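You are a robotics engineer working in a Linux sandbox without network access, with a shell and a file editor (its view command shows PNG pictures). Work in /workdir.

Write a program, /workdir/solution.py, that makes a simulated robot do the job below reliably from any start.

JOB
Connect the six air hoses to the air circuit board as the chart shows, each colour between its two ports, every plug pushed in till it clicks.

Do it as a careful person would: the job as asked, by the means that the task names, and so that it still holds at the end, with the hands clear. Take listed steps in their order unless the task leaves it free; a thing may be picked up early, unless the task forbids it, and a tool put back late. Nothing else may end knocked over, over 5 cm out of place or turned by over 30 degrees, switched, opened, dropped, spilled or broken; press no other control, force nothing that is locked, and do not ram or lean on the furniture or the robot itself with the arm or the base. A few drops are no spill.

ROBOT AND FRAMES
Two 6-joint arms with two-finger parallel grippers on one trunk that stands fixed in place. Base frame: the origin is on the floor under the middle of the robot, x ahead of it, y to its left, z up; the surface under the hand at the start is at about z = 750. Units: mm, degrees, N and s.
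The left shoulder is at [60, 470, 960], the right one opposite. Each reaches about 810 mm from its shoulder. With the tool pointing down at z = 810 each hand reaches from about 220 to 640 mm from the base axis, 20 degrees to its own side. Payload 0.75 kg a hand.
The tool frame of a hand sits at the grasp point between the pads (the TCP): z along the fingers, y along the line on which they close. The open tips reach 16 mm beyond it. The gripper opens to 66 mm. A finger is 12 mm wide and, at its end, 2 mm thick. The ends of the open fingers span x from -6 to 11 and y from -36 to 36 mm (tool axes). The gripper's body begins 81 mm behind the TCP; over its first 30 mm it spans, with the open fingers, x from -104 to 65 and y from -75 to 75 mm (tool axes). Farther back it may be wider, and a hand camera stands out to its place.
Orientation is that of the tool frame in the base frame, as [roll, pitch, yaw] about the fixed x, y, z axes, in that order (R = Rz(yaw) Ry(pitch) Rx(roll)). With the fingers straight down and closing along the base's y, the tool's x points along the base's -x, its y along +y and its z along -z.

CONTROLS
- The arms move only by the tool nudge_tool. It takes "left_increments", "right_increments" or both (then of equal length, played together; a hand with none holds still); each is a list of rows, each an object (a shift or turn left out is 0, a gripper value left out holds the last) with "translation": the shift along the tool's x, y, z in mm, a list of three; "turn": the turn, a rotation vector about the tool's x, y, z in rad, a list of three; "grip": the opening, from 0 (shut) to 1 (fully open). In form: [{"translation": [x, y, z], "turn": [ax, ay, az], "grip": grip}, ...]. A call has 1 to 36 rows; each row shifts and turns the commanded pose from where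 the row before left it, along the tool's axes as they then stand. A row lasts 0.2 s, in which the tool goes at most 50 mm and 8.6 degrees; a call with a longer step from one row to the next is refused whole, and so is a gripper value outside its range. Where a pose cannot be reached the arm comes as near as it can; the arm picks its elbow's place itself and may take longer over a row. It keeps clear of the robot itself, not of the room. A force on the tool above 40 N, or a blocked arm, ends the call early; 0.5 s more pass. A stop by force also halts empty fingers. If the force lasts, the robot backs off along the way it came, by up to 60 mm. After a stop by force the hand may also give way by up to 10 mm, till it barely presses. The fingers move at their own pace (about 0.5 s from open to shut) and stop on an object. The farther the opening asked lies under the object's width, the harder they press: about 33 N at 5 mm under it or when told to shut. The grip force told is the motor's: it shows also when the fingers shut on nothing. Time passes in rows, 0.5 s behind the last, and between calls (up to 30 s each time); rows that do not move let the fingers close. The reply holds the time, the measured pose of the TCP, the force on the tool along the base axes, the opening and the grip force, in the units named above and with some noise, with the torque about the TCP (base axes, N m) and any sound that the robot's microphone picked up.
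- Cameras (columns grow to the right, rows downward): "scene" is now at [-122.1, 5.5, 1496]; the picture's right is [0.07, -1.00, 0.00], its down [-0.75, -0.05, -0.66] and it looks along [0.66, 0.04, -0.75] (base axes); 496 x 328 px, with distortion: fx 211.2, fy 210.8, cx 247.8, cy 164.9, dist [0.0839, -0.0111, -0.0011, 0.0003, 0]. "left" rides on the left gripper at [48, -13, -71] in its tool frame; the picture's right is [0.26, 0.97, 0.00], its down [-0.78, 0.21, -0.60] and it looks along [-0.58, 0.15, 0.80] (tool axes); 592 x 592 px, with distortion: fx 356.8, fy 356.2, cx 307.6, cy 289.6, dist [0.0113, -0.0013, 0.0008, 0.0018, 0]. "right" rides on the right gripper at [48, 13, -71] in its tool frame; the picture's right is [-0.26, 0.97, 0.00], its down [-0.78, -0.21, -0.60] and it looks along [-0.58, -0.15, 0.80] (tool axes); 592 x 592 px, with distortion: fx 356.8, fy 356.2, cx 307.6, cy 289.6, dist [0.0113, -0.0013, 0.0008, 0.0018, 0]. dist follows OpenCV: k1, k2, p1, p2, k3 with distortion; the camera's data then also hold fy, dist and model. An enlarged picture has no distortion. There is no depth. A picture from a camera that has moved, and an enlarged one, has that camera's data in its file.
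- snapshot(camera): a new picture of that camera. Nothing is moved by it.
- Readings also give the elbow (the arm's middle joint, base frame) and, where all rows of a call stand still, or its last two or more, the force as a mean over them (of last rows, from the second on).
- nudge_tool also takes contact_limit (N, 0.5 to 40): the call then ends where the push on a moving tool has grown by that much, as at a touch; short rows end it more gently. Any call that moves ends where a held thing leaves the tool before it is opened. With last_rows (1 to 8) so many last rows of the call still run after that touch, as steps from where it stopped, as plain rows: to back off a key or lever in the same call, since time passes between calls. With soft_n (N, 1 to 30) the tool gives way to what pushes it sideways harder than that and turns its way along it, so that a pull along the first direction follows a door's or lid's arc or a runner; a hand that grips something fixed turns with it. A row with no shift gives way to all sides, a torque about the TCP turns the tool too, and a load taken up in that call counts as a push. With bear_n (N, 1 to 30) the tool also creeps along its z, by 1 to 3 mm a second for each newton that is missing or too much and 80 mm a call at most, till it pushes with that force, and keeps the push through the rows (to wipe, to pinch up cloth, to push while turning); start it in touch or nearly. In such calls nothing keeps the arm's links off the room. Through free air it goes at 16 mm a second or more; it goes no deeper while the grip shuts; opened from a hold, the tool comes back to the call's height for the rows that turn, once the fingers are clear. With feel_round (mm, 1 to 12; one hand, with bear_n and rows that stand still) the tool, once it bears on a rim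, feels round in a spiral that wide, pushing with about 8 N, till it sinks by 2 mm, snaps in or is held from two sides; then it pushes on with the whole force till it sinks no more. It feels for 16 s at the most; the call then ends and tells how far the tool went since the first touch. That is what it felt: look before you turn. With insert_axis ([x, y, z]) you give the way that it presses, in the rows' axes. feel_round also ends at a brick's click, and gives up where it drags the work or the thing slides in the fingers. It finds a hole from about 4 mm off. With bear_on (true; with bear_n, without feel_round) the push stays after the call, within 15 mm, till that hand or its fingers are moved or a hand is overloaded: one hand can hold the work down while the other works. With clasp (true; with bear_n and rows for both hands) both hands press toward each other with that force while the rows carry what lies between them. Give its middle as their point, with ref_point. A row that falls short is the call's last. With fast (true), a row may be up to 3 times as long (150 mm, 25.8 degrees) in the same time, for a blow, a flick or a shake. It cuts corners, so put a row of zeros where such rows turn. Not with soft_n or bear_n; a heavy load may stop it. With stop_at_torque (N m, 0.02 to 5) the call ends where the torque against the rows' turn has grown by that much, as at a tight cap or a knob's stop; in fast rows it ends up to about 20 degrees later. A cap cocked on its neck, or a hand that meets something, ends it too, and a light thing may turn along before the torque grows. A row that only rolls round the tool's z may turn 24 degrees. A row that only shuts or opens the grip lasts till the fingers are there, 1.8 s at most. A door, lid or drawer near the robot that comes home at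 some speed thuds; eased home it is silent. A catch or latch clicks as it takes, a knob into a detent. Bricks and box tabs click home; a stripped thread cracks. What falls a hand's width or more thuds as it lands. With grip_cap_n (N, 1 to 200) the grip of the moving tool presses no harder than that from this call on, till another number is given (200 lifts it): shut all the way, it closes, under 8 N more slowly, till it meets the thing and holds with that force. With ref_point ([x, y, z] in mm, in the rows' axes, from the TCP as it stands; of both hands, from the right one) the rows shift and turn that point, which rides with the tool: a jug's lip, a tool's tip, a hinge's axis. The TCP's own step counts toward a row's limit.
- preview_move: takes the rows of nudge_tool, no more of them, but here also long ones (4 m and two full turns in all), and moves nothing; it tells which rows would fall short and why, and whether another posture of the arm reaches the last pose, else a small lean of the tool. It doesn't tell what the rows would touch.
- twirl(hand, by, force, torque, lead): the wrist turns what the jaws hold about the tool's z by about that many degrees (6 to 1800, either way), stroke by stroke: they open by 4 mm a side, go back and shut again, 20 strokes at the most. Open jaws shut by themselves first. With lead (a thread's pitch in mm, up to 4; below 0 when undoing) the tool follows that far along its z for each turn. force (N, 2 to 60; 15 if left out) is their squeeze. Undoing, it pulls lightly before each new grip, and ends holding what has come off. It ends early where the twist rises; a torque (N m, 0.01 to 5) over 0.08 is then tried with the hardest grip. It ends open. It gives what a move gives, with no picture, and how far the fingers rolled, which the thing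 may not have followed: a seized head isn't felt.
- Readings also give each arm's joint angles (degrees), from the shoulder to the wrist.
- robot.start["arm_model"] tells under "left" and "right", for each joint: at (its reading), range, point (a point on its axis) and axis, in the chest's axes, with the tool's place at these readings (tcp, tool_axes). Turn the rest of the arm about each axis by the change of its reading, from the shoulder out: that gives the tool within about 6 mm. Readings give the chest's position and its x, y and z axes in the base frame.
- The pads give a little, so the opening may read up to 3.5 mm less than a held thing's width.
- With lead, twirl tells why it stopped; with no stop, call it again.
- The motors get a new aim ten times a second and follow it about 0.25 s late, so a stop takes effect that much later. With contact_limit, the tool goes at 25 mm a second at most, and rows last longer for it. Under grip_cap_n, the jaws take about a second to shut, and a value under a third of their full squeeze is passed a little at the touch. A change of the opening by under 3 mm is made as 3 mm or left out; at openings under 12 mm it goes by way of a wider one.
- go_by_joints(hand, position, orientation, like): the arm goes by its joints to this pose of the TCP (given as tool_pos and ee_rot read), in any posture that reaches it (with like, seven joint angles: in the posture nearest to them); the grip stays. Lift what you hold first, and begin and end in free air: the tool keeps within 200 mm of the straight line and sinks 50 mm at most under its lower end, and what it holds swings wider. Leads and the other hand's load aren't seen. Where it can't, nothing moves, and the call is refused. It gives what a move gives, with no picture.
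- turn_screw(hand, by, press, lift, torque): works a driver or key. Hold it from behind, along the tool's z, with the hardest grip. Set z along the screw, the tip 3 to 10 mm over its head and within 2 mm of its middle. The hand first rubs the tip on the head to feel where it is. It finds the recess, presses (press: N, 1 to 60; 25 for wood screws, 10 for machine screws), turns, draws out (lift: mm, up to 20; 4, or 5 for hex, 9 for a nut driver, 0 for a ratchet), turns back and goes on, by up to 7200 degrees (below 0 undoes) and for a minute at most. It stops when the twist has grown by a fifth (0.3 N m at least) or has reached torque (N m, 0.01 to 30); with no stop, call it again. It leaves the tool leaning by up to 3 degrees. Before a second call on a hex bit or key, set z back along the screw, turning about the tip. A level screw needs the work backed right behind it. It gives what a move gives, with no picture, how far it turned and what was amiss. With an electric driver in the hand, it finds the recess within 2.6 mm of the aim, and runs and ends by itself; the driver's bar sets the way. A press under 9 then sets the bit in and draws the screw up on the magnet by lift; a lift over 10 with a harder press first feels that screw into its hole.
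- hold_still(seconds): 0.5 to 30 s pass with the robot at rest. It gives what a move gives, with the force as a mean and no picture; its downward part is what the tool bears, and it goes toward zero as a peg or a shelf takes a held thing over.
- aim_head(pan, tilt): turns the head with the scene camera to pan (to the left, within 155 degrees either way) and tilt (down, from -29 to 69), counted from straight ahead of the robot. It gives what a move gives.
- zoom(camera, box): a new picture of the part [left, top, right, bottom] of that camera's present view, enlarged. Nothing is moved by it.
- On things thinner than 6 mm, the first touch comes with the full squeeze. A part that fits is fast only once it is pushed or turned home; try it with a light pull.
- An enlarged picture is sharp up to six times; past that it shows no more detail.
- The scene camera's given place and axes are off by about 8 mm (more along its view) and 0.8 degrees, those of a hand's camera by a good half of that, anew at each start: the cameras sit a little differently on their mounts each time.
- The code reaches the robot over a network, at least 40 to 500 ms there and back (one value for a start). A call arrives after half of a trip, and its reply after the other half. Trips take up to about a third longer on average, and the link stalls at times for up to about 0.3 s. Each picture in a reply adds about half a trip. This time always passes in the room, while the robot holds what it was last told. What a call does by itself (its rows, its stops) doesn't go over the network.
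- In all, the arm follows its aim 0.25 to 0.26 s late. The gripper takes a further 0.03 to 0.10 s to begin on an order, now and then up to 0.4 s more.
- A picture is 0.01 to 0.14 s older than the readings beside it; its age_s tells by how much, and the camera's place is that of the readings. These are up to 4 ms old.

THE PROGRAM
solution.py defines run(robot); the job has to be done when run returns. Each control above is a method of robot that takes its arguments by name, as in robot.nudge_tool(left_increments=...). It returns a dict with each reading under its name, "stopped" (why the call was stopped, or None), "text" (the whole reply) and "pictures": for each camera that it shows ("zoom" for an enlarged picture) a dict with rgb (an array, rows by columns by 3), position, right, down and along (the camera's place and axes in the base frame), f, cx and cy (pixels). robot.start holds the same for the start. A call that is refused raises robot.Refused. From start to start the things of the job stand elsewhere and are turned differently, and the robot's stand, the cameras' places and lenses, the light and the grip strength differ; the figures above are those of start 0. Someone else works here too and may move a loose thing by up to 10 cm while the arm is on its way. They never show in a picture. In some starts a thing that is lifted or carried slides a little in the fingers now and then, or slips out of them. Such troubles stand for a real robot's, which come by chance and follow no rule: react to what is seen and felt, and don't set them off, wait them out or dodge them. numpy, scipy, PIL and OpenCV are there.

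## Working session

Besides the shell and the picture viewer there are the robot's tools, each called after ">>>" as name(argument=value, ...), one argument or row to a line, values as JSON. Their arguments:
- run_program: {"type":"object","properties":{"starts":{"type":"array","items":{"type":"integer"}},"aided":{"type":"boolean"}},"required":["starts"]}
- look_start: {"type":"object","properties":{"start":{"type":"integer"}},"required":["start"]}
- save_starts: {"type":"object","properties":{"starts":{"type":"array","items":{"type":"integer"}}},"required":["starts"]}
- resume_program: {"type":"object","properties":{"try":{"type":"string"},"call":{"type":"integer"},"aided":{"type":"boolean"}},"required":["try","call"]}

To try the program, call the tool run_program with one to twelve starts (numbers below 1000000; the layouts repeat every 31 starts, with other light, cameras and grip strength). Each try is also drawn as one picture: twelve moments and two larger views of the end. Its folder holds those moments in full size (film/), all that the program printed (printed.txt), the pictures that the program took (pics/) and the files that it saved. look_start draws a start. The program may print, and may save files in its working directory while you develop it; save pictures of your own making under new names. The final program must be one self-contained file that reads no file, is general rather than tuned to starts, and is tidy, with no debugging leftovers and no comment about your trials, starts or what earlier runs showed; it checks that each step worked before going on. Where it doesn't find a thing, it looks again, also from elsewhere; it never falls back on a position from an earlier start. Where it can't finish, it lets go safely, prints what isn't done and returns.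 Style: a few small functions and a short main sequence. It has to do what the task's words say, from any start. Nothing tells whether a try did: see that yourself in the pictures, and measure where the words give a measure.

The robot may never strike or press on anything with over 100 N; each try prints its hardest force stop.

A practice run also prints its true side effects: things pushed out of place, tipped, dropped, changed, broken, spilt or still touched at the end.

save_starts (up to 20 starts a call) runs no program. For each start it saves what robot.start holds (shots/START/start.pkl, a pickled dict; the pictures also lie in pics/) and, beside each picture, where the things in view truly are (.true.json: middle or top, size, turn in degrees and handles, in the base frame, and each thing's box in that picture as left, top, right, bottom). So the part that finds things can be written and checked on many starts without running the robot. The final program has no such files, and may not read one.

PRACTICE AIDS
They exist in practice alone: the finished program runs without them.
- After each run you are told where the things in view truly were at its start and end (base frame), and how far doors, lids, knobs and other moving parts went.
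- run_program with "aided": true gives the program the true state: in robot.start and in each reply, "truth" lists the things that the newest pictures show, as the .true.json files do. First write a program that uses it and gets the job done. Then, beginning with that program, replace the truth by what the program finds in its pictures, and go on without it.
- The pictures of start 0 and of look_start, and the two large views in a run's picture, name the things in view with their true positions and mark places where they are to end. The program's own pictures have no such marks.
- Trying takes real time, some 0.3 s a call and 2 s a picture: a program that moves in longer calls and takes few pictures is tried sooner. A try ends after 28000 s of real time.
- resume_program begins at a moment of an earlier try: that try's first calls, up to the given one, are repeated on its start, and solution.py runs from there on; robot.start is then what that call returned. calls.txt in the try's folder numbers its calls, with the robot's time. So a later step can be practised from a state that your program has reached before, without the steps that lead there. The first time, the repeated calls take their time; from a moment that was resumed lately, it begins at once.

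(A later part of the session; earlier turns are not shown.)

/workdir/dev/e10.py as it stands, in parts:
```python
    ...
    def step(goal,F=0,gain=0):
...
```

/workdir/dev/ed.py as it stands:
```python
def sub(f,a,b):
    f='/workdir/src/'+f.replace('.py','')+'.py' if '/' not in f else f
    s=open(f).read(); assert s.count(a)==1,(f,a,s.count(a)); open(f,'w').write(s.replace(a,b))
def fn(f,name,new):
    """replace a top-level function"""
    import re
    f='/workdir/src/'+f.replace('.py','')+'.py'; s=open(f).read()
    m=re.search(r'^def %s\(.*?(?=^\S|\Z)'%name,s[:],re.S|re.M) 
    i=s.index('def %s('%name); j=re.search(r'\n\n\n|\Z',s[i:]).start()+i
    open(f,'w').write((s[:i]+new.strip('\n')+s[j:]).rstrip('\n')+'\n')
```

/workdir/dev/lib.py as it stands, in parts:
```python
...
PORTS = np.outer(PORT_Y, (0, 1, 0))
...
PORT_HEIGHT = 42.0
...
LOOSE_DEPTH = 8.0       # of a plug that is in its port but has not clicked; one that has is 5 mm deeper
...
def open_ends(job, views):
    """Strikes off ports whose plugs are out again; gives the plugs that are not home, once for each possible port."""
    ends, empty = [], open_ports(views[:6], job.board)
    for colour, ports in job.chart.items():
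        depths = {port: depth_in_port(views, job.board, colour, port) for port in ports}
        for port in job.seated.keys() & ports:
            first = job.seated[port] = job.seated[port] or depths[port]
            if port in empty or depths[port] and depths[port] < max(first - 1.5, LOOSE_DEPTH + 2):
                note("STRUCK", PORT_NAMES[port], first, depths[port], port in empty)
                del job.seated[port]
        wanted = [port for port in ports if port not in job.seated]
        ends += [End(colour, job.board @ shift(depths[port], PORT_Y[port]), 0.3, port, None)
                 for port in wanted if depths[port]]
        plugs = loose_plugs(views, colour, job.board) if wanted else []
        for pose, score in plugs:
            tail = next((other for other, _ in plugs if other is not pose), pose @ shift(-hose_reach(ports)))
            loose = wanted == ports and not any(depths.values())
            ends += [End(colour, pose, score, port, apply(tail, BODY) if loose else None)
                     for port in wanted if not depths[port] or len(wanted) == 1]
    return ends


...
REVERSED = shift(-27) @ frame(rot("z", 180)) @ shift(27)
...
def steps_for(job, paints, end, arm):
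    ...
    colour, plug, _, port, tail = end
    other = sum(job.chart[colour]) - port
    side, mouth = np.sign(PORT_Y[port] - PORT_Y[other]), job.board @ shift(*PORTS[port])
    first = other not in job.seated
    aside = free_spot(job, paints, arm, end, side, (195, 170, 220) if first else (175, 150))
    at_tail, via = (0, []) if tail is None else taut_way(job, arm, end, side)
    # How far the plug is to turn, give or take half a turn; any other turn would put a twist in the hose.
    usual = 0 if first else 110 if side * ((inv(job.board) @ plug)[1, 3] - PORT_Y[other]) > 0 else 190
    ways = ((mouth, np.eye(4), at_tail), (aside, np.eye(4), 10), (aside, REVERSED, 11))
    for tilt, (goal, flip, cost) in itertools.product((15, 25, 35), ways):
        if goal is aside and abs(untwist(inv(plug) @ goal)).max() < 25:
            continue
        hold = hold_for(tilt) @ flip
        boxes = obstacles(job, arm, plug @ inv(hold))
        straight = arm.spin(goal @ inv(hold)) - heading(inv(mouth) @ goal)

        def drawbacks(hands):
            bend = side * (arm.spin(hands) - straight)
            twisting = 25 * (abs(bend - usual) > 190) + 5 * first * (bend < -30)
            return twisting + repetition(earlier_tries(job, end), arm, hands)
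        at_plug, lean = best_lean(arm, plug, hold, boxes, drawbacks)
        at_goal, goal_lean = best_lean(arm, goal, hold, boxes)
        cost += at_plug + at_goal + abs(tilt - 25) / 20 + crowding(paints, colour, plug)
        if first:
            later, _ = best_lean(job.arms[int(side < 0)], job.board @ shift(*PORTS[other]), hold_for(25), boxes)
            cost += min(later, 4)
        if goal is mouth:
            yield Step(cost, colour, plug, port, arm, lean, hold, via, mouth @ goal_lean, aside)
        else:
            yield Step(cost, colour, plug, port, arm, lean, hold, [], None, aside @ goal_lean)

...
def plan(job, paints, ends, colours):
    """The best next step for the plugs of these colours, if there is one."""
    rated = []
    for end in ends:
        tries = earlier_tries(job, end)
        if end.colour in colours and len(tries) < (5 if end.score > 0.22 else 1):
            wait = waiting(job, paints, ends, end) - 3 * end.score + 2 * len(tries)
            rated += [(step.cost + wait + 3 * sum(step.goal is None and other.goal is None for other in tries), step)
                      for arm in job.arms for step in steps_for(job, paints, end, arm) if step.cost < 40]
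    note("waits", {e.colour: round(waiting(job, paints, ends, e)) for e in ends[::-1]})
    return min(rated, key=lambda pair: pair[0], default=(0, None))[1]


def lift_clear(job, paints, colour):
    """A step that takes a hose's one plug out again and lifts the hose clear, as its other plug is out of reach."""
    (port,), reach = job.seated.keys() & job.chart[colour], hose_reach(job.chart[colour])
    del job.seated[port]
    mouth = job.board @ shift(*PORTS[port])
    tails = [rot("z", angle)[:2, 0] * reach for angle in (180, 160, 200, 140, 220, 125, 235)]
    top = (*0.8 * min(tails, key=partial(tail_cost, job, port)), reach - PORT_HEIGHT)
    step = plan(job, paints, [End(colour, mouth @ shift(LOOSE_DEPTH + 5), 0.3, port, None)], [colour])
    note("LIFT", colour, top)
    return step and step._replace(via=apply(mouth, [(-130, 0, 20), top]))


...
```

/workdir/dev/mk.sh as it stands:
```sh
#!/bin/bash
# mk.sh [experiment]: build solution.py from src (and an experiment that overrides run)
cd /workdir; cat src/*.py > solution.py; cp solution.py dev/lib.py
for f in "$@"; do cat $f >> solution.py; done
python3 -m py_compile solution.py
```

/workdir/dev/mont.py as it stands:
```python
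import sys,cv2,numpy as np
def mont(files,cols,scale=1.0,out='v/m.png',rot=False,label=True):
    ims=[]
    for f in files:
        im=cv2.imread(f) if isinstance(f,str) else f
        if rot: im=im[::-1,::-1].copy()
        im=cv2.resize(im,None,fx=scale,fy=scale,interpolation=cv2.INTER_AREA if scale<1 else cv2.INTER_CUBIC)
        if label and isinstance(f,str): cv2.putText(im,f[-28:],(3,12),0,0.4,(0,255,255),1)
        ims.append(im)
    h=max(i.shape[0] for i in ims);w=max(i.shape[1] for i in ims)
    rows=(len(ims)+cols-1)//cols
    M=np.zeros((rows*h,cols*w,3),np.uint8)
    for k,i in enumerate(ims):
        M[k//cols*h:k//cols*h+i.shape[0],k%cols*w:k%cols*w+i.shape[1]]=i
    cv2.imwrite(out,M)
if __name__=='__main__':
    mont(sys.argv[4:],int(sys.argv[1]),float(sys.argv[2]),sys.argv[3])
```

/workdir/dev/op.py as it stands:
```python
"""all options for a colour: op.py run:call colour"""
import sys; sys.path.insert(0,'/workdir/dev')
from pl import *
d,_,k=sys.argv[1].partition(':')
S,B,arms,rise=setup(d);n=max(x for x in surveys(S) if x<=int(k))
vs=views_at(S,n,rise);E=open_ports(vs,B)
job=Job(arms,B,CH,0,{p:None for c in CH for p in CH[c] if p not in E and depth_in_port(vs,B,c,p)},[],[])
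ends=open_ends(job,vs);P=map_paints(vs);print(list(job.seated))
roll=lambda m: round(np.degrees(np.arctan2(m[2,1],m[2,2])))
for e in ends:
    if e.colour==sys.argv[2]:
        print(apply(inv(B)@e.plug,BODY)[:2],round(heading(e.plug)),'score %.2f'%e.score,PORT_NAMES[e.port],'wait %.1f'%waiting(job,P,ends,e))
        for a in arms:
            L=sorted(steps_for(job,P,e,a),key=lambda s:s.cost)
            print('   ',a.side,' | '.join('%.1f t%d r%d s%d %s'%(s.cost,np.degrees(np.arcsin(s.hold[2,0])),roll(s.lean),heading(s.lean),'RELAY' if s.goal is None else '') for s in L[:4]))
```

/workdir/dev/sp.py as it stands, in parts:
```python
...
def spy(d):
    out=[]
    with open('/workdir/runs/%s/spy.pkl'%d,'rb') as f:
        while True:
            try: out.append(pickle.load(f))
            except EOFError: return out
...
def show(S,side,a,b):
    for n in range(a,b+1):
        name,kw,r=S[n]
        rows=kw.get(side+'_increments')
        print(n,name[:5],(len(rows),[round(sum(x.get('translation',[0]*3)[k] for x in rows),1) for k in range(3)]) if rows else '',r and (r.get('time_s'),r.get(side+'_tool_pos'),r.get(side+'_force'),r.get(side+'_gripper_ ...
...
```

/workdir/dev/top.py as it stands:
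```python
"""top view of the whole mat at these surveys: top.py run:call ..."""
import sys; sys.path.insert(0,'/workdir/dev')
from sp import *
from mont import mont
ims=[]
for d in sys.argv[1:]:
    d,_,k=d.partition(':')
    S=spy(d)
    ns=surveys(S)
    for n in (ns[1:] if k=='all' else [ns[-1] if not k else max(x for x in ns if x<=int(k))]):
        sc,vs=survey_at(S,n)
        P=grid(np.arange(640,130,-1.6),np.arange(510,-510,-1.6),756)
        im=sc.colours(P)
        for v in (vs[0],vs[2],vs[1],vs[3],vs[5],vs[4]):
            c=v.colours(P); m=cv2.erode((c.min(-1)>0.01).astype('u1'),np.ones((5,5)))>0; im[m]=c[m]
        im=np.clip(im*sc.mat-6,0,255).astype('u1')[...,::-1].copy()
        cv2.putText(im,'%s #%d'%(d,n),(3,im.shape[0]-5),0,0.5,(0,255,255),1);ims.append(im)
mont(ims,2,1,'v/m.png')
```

```bash
cd /workdir && python3 dev/top.py 045_start31:141 045_start31:291 045_start31:425 045_start31:715 045_start43:595 045_start49:74 045_start49:451 045_start49:792; sed -n '/STEP #296/,/STEP #359/p' runs/045_start34/notes.txt | cut -c1-170; sed -n '/STEP #40/,/STEP #74/p' runs/045_start49/notes.txt | cut -c1-170
```

```text
STEP #296 t=442 blue 3 left cost 1.2 [372.4  83.8] 30 tilt 25 roll 0  0  seated 5 failed 0
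  #299 look (array([-1.5,  0.5, -0. ]), 43)
  #308 down -2 [ 0.4 -2.6  1.9] [-8.3, 12.2, 8.7]
  #310 width 11.7
  #315 cal left 1 0.5 1.2 True
  #316 held [-3.3  0.3  0.3  1.   1.2] 0.85 0.71
  #329 enter [-3.6  0.4 -0.3] [-0.8 -3.   0.3] [ 2.9 -1.3  0.9]
  #335 heard: snap
  #338 push 16:0.5,0.1 18:1.5,0.8 20:2.0,0.5 22:5.7,1.8 True pull -2.5
  #341 heard: pop
  #343 cal left 0 0.4 1.2 False
  #344 held [14.2  2.4  2.6 -3.6  3.3] 0.66 0.4
  #345 heard: thud
  #345 STOP left ['stopped in row 16 (left hand): the held thing left the tool; the commanded pose is now the measured one']
  #359 STRUCK 2 13.937499999999943 11.125 False
  #359 STRUCK IN 13.9375 10.656249999999943 False
  #359 waits {'orange': 54, 'red': 50, 'green': 36, 'blue': 0, 'yellow': 0}
STEP #359 t=534 blue 3 left cost 0.9 [409.6  93.9] 33 tilt 25 roll 0  0  seated 3 failed 1
STEP #40 t=41 blue 3 left cost 11.8 [479.8 136.9] 86 tilt 25 roll -20  0  seated 0 failed 0
  #43 look (array([2.9, 3.3, 7.5]), 52) (array([2.9, 2.9, 7.5]), 52)
  #52 down -2 [-1.4 -2.6  5.5] [-14.7, 11.1, 15.2]
  #54 width 10.7
  #59 cal left 5 2.1 1.2 True
  #60 held [ 0.4 -0.7 -3.8  1.2 -0.8] 0.9 0.76
  #74 waits {'orange': 55, 'red': 43, 'green': 53, 'blue': 69, 'yellow': 55, 'black': 70}
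STEP #74 t=95 red DOWN right cost 3.0 [ 345.1 -233.9] -80 tilt 25 roll 0  -10  seated 0 failed 1
```

View /workdir/v/m.png

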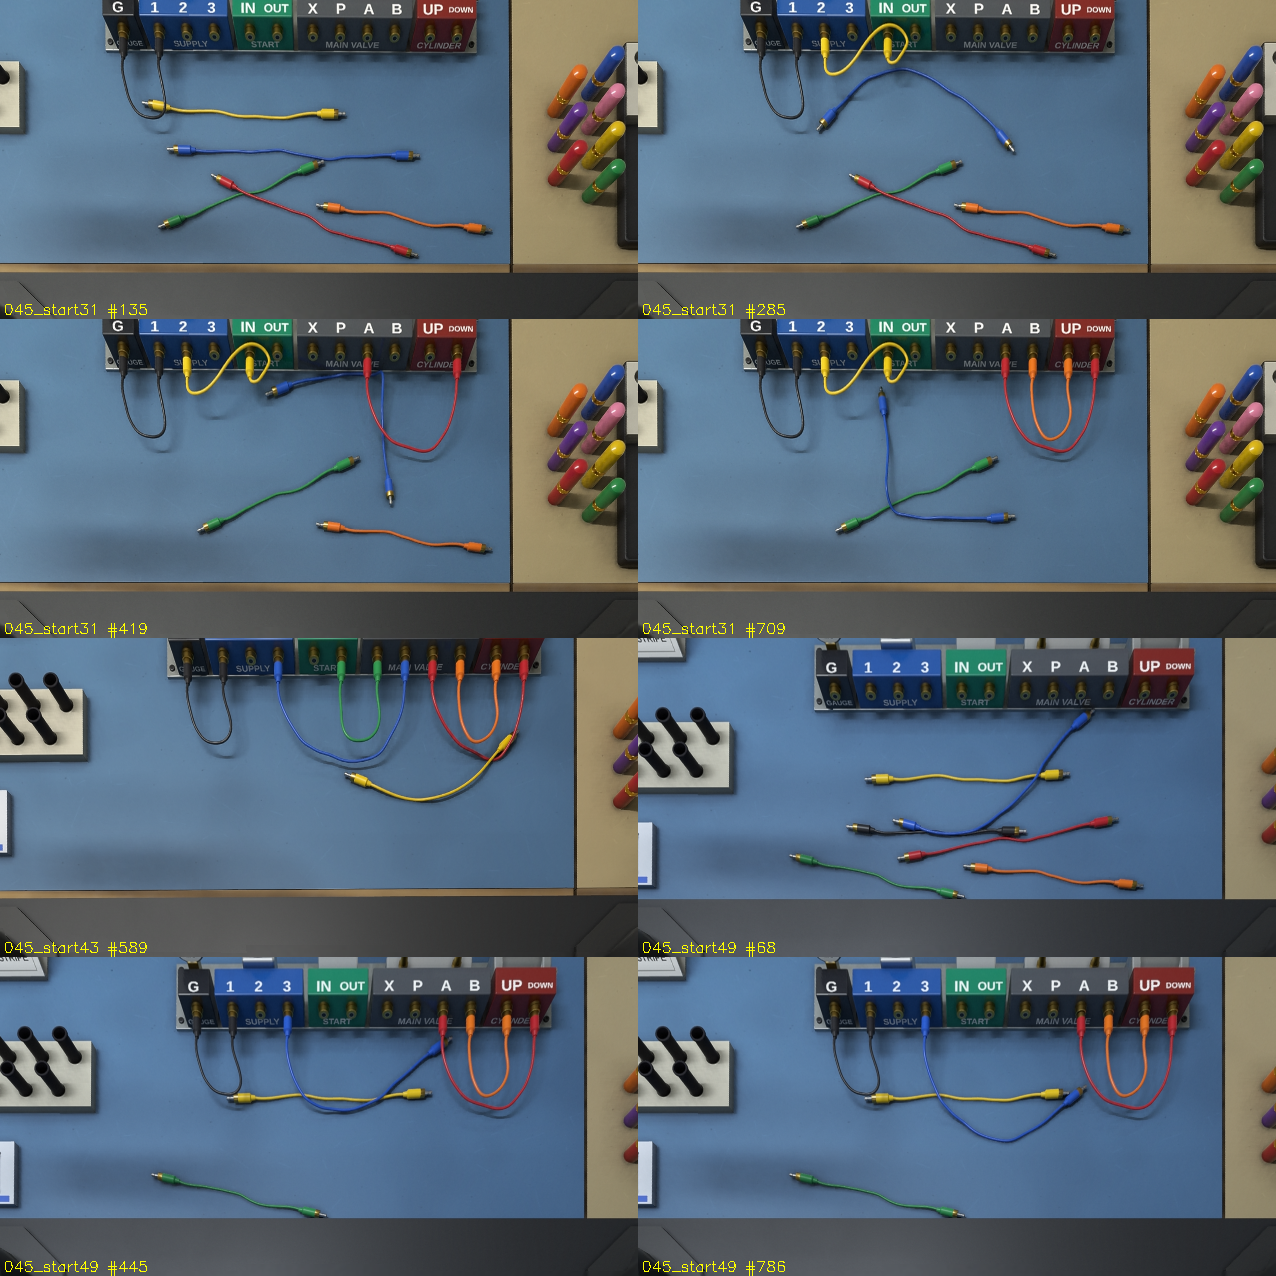

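```bash
cd /workdir && python3 - <<'EOF'
import sys; sys.path.insert(0,'/workdir/dev')
from sp import *
S=spy('045_start49'); show(S,'right',636,648)
S=spy('045_start43'); show(S,'right',608,623)
EOF
sed -n '/STEP #635/,/STEP #658/p' runs/045_start49/notes.txt | cut -c1-150; sed -n '/STEP #792/,/STEP #926/p' runs/045_start49/notes.txt | cut -c1-150;  sed -n '/STEP #595/,/STEP #684/p' runs/045_start43/notes.txt | cut -c1-150
```

```text
636 nudge (11, [41.7, 250.3, 175.5]) (782.0, [473.3, -190.2, 896.9], [-6.9, -7.6, 1.8], 23.8) []
637 nudge (3, [40.9, -32.2, 64.2]) (783.2, [475.4, -190.2, 818.3], [1.3, 1.8, 3.7], 23.8) []
638 snaps  (None, None, None, None) []
639 nudge (1, [9.6, -0.9, -1.5]) (785.2, [470.6, -186.5, 809.5], [-5.2, -8.6, 1.7], 0.0) []
640 nudge (1, [3.5, 4.7, 10.0]) (786.2, [472.2, -184.1, 803.2], [-20.9, -14.3, 11.4], 0.0) []
641 nudge (1, [4.0, 0.9, 7.0]) (787.1, [472.4, -183.0, 799.9], [-27.5, -14.3, 19.8], 0.0) []
642 nudge (1, [0, 0, 0]) (788.0, [469.4, -183.6, 797.9], [-0.1, -0.5, 4.3], 1.6) ['stopped in row 1 (right hand): the force on the tool passed its limit at 60 N (the reading']
643 go_by  (788.9, [469.4, -183.5, 798.8], [-8.2, -5.9, 5.5], 0.9) []
644 nudge (1, [0, 0, 0]) (790.0, [462.2, -184.2, 795.7], [-19.4, -7.9, 8.6], 20.9) []
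645 nudge (5, [7.4, 6.1, 20.6]) (791.1, [461.1, -185.3, 794.0], [-3.6, 0.0, 6.2], 22.6) ['stopped in row 3 (right hand): the force on the tool passed its limit at 40 N (the reading']
646 go_by  (792.5, [462.3, -185.4, 795.0], [-10.1, -8.0, 6.8], 19.0) []
647 nudge (1, [0, 0, 0]) (793.6, [460.7, -185.6, 794.9], [-9.9, -6.7, 7.4], 22.6) []
648 nudge (2, [-3.7, 2.4, -35.6]) (794.6, [447.8, -175.6, 811.1], [5.2, 6.6, -5.4], 24.0) []
608 nudge (3, [2.5, -2.2, 4.3]) (755.5, [455.0, -303.7, 767.7], [-10.2, -3.4, 17.3], 25.2) []
609 nudge (1, [-3.1, 2.1, -4.6]) (756.4, [454.8, -303.6, 767.7], [-10.2, -5.3, 9.8], 24.9) []
610 nudge (1, [0, 0, 0]) (757.5, [455.0, -303.5, 767.9], [-7.6, -4.9, 7.9], 10.9) []
611 nudge (1, [-16.5, -1.2, -21.6]) (758.4, [453.1, -303.8, 779.6], [5.8, 5.8, -6.5], 10.9) []
612 nudge (2, [13.4, 0.9, -19.8]) (759.5, [445.0, -292.6, 792.7], [13.9, 6.8, -7.2], 11.2) []
613 nudge (4, [-28.9, 5.3, -46.6]) (761.0, [446.1, -295.1, 836.6], [15.1, -3.6, -14.5], 11.2) []
614 nudge (20, [89.1, 209.0, 39.7]) (762.9, [466.3, -277.3, 896.4], [8.2, -3.3, -8.7], 10.9) ['stopped in row 7 (right hand): the force on the tool passed its limit at 40 N (the reading']
615 go_by  (763.8, [466.3, -279.9, 895.0], [4.3, -3.4, -7.8], 10.9) []
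616 snaps  (None, None, None, None) []
617 zoom  (None, None, None, None) []
618 nudge (16, [274.0, 25.4, -117.3]) (769.9, [320.3, -26.2, 833.5], [-5.7, -13.9, 0.3], 2.8) ['heard: pop, pop, thud']
619 nudge (5, [32.3, 13.2, 57.1]) (771.2, [324.8, -29.5, 803.8], [-8.3, -17.9, 3.1], 2.8) []
620 go_by  (772.1, [322.4, -29.3, 800.8], [7.6, 12.2, -0.4], 2.8) []
621 nudge (1, [0, 0, 0]) (773.6, [321.5, -30.3, 797.2], [6.1, 14.4, -1.2], 23.8) []
622 nudge (3, [-1.8, -8.1, -29.5]) (774.7, [314.1, -24.4, 800.6], [-4.1, -11.0, 2.2], 23.8) []
623 go_by  (775.6, [311.2, -24.2, 798.4], [2.0, 4.0, -0.2], 23.8) []
STEP #635 t=772 blue P right cost 13.5 [ 496.  -192.2] -54 tilt 35 roll 20  0  seated 7 failed 4
  #638 look (array([ 0.1, -2.1, -4.5]), 42)
  #642 STOP right ['stopped in row 1 (right hand): the force on the tool passed its limit at 60 N (the readings are from after the stop); the commande
  #645 STOP right ['stopped in row 3 (right hand): the force on the tool passed its limit at 40 N (the readings are from after the stop); the commande
  #646 down 20 [ -5.7 -15.5  32.7] [-10.1, -8.0, 6.8]
  #658 STRUCK A 13.156250000000114 10.96875 False
  #658 waits {'red': 0, 'green': 53, 'blue': 0, 'yellow': 30}
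STEP #658 t=800 red A right cost 4.0 [ 500.1 -187. ] 0 tilt 25 roll 0  0 INPORT seated 6 failed 5
STEP #792 t=970 blue P right cost 2.6 [ 416.9 -187.5] -51 tilt 25 roll 0  0  seated 7 failed 6
  #795 look (array([-0.2,  0.5,  1.5]), 56)
  #804 down -2 [1.5 5.  6. ] [-1.7, -4.0, 14.5]
  #806 width 15.2
  #818 waits {'green': 53, 'blue': 0, 'yellow': 31}
STEP #818 t=1004 blue P right cost 8.0 [ 417.6 -187.2] -51 tilt 15 roll 0  0  seated 7 failed 7
  #821 look (array([ 0.3, -0.6, -0. ]), 67)
  #831 down -6 [-0.1  0.6 -0.4] [-6.6, -5.7, 14.3]
  #833 width 15.9
  #845 waits {'green': 53, 'blue': 0, 'yellow': 32}
STEP #845 t=1040 blue P right cost 9.6 [ 415.1 -189.9] -51 tilt 35 roll 0 SKEW 0  seated 7 failed 8
  #848 look (array([-1.7, -2. , -3. ]), 51)
  #858 down -6 [-0.7  0.4 -0. ] [-13.4, -13.1, 13.2]
  #860 width 15.8
  #872 waits {'green': 53, 'blue': 0, 'yellow': 40}
STEP #872 t=1078 blue P right cost 11.3 [ 414.1 -194. ] -61 tilt 15 roll 10 SKEW 0  seated 7 failed 9
  #875 look (array([-0.1,  0.7,  1.5]), 74)
  #884 down -2 [0.  0.2 2.9] [-12.7, -11.8, 13.4]
  #886 width 10.9
  #891 cal right 2 1.1 1.5 True
  #892 held [ 4.8 -0.7 -1.1  1.2 -1.3] 0.94 0.75
  #905 enter [-3.9 -0.2 -0.2] [ 1.6 -0.   0.4] [7.1 0.4 0.4]
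  #909 heard: snap
  #912 push 16:2.1,0.5 18:2.5,0.6 20:4.5,1.0 True pull -0.1
  #926 STRUCK A 13.468750000000114 11.750000000000227 False
  #926 waits {'red': 0, 'green': 53, 'yellow': 30}
STEP #926 t=1140 red A right cost 2.3 [ 500.9 -187. ] 0 tilt 25 roll 0  0 INPORT seated 7 failed 9
STEP #595 t=734 yellow IN right cost 10.4 [ 475.1 -301.5] -45 tilt 35 roll 0  10  seated 10 failed 1
  #598 look (array([ 1.8, -2.1,  0. ]), 39)
  #608 down -6 [0.1 1.  0.1] [-10.2, -3.4, 17.3]
  #610 width 10.9
  #614 STOP right ['stopped in row 7 (right hand): the force on the tool passed its limit at 40 N (the readings are from after the stop); the commande
  #616 cal right 0 0.4 1.0 False
  #617 held [-24.6  -0.2  -7.7  26.4  -4.3] 0.67 0.36
  #618 heard: pop, pop, thud
  #619 STOP right ['right hand out of reach, approached as far as the arm can: row 3 (row 3: joint 2 at its end (1 is at the shoulder); short by 12.0 
  #622 STOP right ['right hand out of reach, approached as far as the arm can: row 2 (row 2: joint 2 at its end (1 is at the shoulder); short by 11.0 
  #633 STRUCK A 12.84375 None True
  #633 STRUCK DOWN 13.15625 None True
  #633 waits {'red': 41, 'yellow': 46}
STEP #633 t=782 red DOWN right cost 8.3 [ 397.7 -123. ] -33 tilt 25 roll 0  0  seated 8 failed 2
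  #636 look (array([-0.5, -2.2, -1.5]), 76)
  #646 down -6 [-0.  -0.1 -0.5] [-9.9, -11.6, 14.9]
  #648 width 10.9
  #652 heard: thud
  #653 cal right 1 1.2 1.3 True
  #654 held [0.5 0.4 1.1 0.8 0.2] 0.9 0.72
  #667 enter [-4.3 -0.5 -0. ] [1.3 0.3 0.5] [6.5 0.2 0.2]
  #668 heard: snap
  #670 push 16:3.0,0.3 True pull -0.1
  #684 waits {'red': 0, 'yellow': 47}
STEP #684 t=843 red A right cost 2.2 [ 308.6 -190.7] 130 tilt 25 roll 0  0  seated 9 failed 2
```

```bash
cd /workdir && cat > /tmp/e6.py <<'EOF'
import sys; sys.path.insert(0,'/workdir/dev')
from ed import *
sub('g_plan','''    ways = ((mouth, np.eye(4), at_tail), (aside, np.eye(4), 10), (aside, REVERSED, 11))
''','''    ways = ((mouth, np.eye(4), 0), (aside, np.eye(4), 10), (aside, REVERSED, 11))
''')
sub('g_plan','cost += at_plug + at_goal + abs(tilt','cost += at_plug + at_goal + at_tail + abs(tilt')
sub('g_plan','''    top = (*0.8 * min(tails, key=partial(tail_cost, job, port)), reach - PORT_HEIGHT)
''','''    top = (-220, 0.7 * min(tails, key=partial(tail_cost, job, port))[1], reach - PORT_HEIGHT)
''')
sub('f_table','''            first = job.seated[port] = job.seated[port] or depths[port]
            if port in empty or depths[port] and depths[port] < max(first - 1.5, LOOSE_DEPTH + 2):
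''','''            first = job.seated[port] = job.seated[port] or depths[port]
            play = 1.5 if len(job.seated) == len(PORTS) else 5      # what has slid out a little is seen to last
            if port in empty or depths[port] and depths[port] < max(first - play, LOOSE_DEPTH + 2):
''')
EOF
python3 /tmp/e6.py; dev/mk.sh dev/dbg.py; rm -rf /tmp/src_046; cp -r src /tmp/src_046; python3 dev/pl.py 045_start31:291 045_start31:425 045_start31:489 | cut -c1-170;  python3 dev/op.py 045_start31:291 blue
```

```text
045_start31 285 7.2s 4 blue P right 18.8 [-126.7 -119. ] -139 roll 0 skew 0 RELAY REV  ora55 red48 gre69 blu39
045_start31 419 6.4s 6 blue 3 left 21.0 [-17.   16.9] 109 roll -10 skew 0 RELAY REV  ora55 gre38 blu20
045_start31 483 6.4s 6 orange UP right 4.0 [-269.7 -296.2] -97 roll 0 skew 0 0 [-219  -77   97] ora55 gre63 blu43
[0, 1, 2, 4]
[-94.9 162.7] 135 score 0.70 3 wait 38.8
    left 12.0 t15 r10 s0  | 12.9 t24 r0 s-28  | 17.5 t34 r-10 s-27  | 18.6 t-15 r0 s0 RELAY
    right 81.4 t24 r0 s0 RELAY | 87.4 t34 r0 s0 RELAY | 88.8 t15 r0 s0 RELAY | 107.3 t15 r0 s0 
[-94.9 162.7] 135 score 0.70 P wait 38.8
    left 29.4 t24 r0 s-28  | 31.8 t15 r10 s0  | 32.8 t34 r-10 s-27  | 34.8 t15 r10 s0 RELAY
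    right 65.1 t15 r0 s0  | 65.1 t24 r0 s0  | 69.4 t34 r0 s0  | 74.0 t15 r0 s0 RELAY
[-126.7 -119. ] -140 score 0.65 3 wait 30.8
    left 23.8 t24 r20 s28  | 23.8 t34 r10 s27  | 26.2 t15 r20 s0  | 33.8 t24 r20 s28 RELAY
    right 60.1 t15 r0 s28 RELAY | 74.7 t24 r20 s28 RELAY | 82.7 t15 r0 s28  | 85.6 t-15 r-10 s-27 RELAY
[-126.7 -119. ] -140 score 0.65 P wait 30.8
    left 25.8 t34 r10 s27  | 27.1 t24 r20 s28  | 32.8 t15 r20 s0  | 33.3 t24 r20 s28 RELAY
    right 18.8 t-24 r0 s0 RELAY | 19.2 t-15 r0 s0 RELAY | 22.5 t-34 r20 s0 RELAY | 24.0 t15 r0 s28 
```

```bash
cd /workdir && cat > /tmp/e7.py <<'EOF'
import sys; sys.path.insert(0,'/workdir/dev')
from ed import *
sub('g_plan','''            rated += [(step.cost + wait + 3 * sum(step.goal is None and other.goal is None for other in tries), step)
''','''            laid_down = sum(step.goal is None and step.colour == end.colour for step in job.failed)
            rated += [(step.cost + wait + 4 * laid_down * (step.goal is None), step)
''')
EOF
python3 /tmp/e7.py; dev/mk.sh dev/dbg.py; rm -rf /tmp/src_046; cp -r src /tmp/src_046; rm -rf runs/03[0-8]* runs/041*
```

```text
(no output)
```

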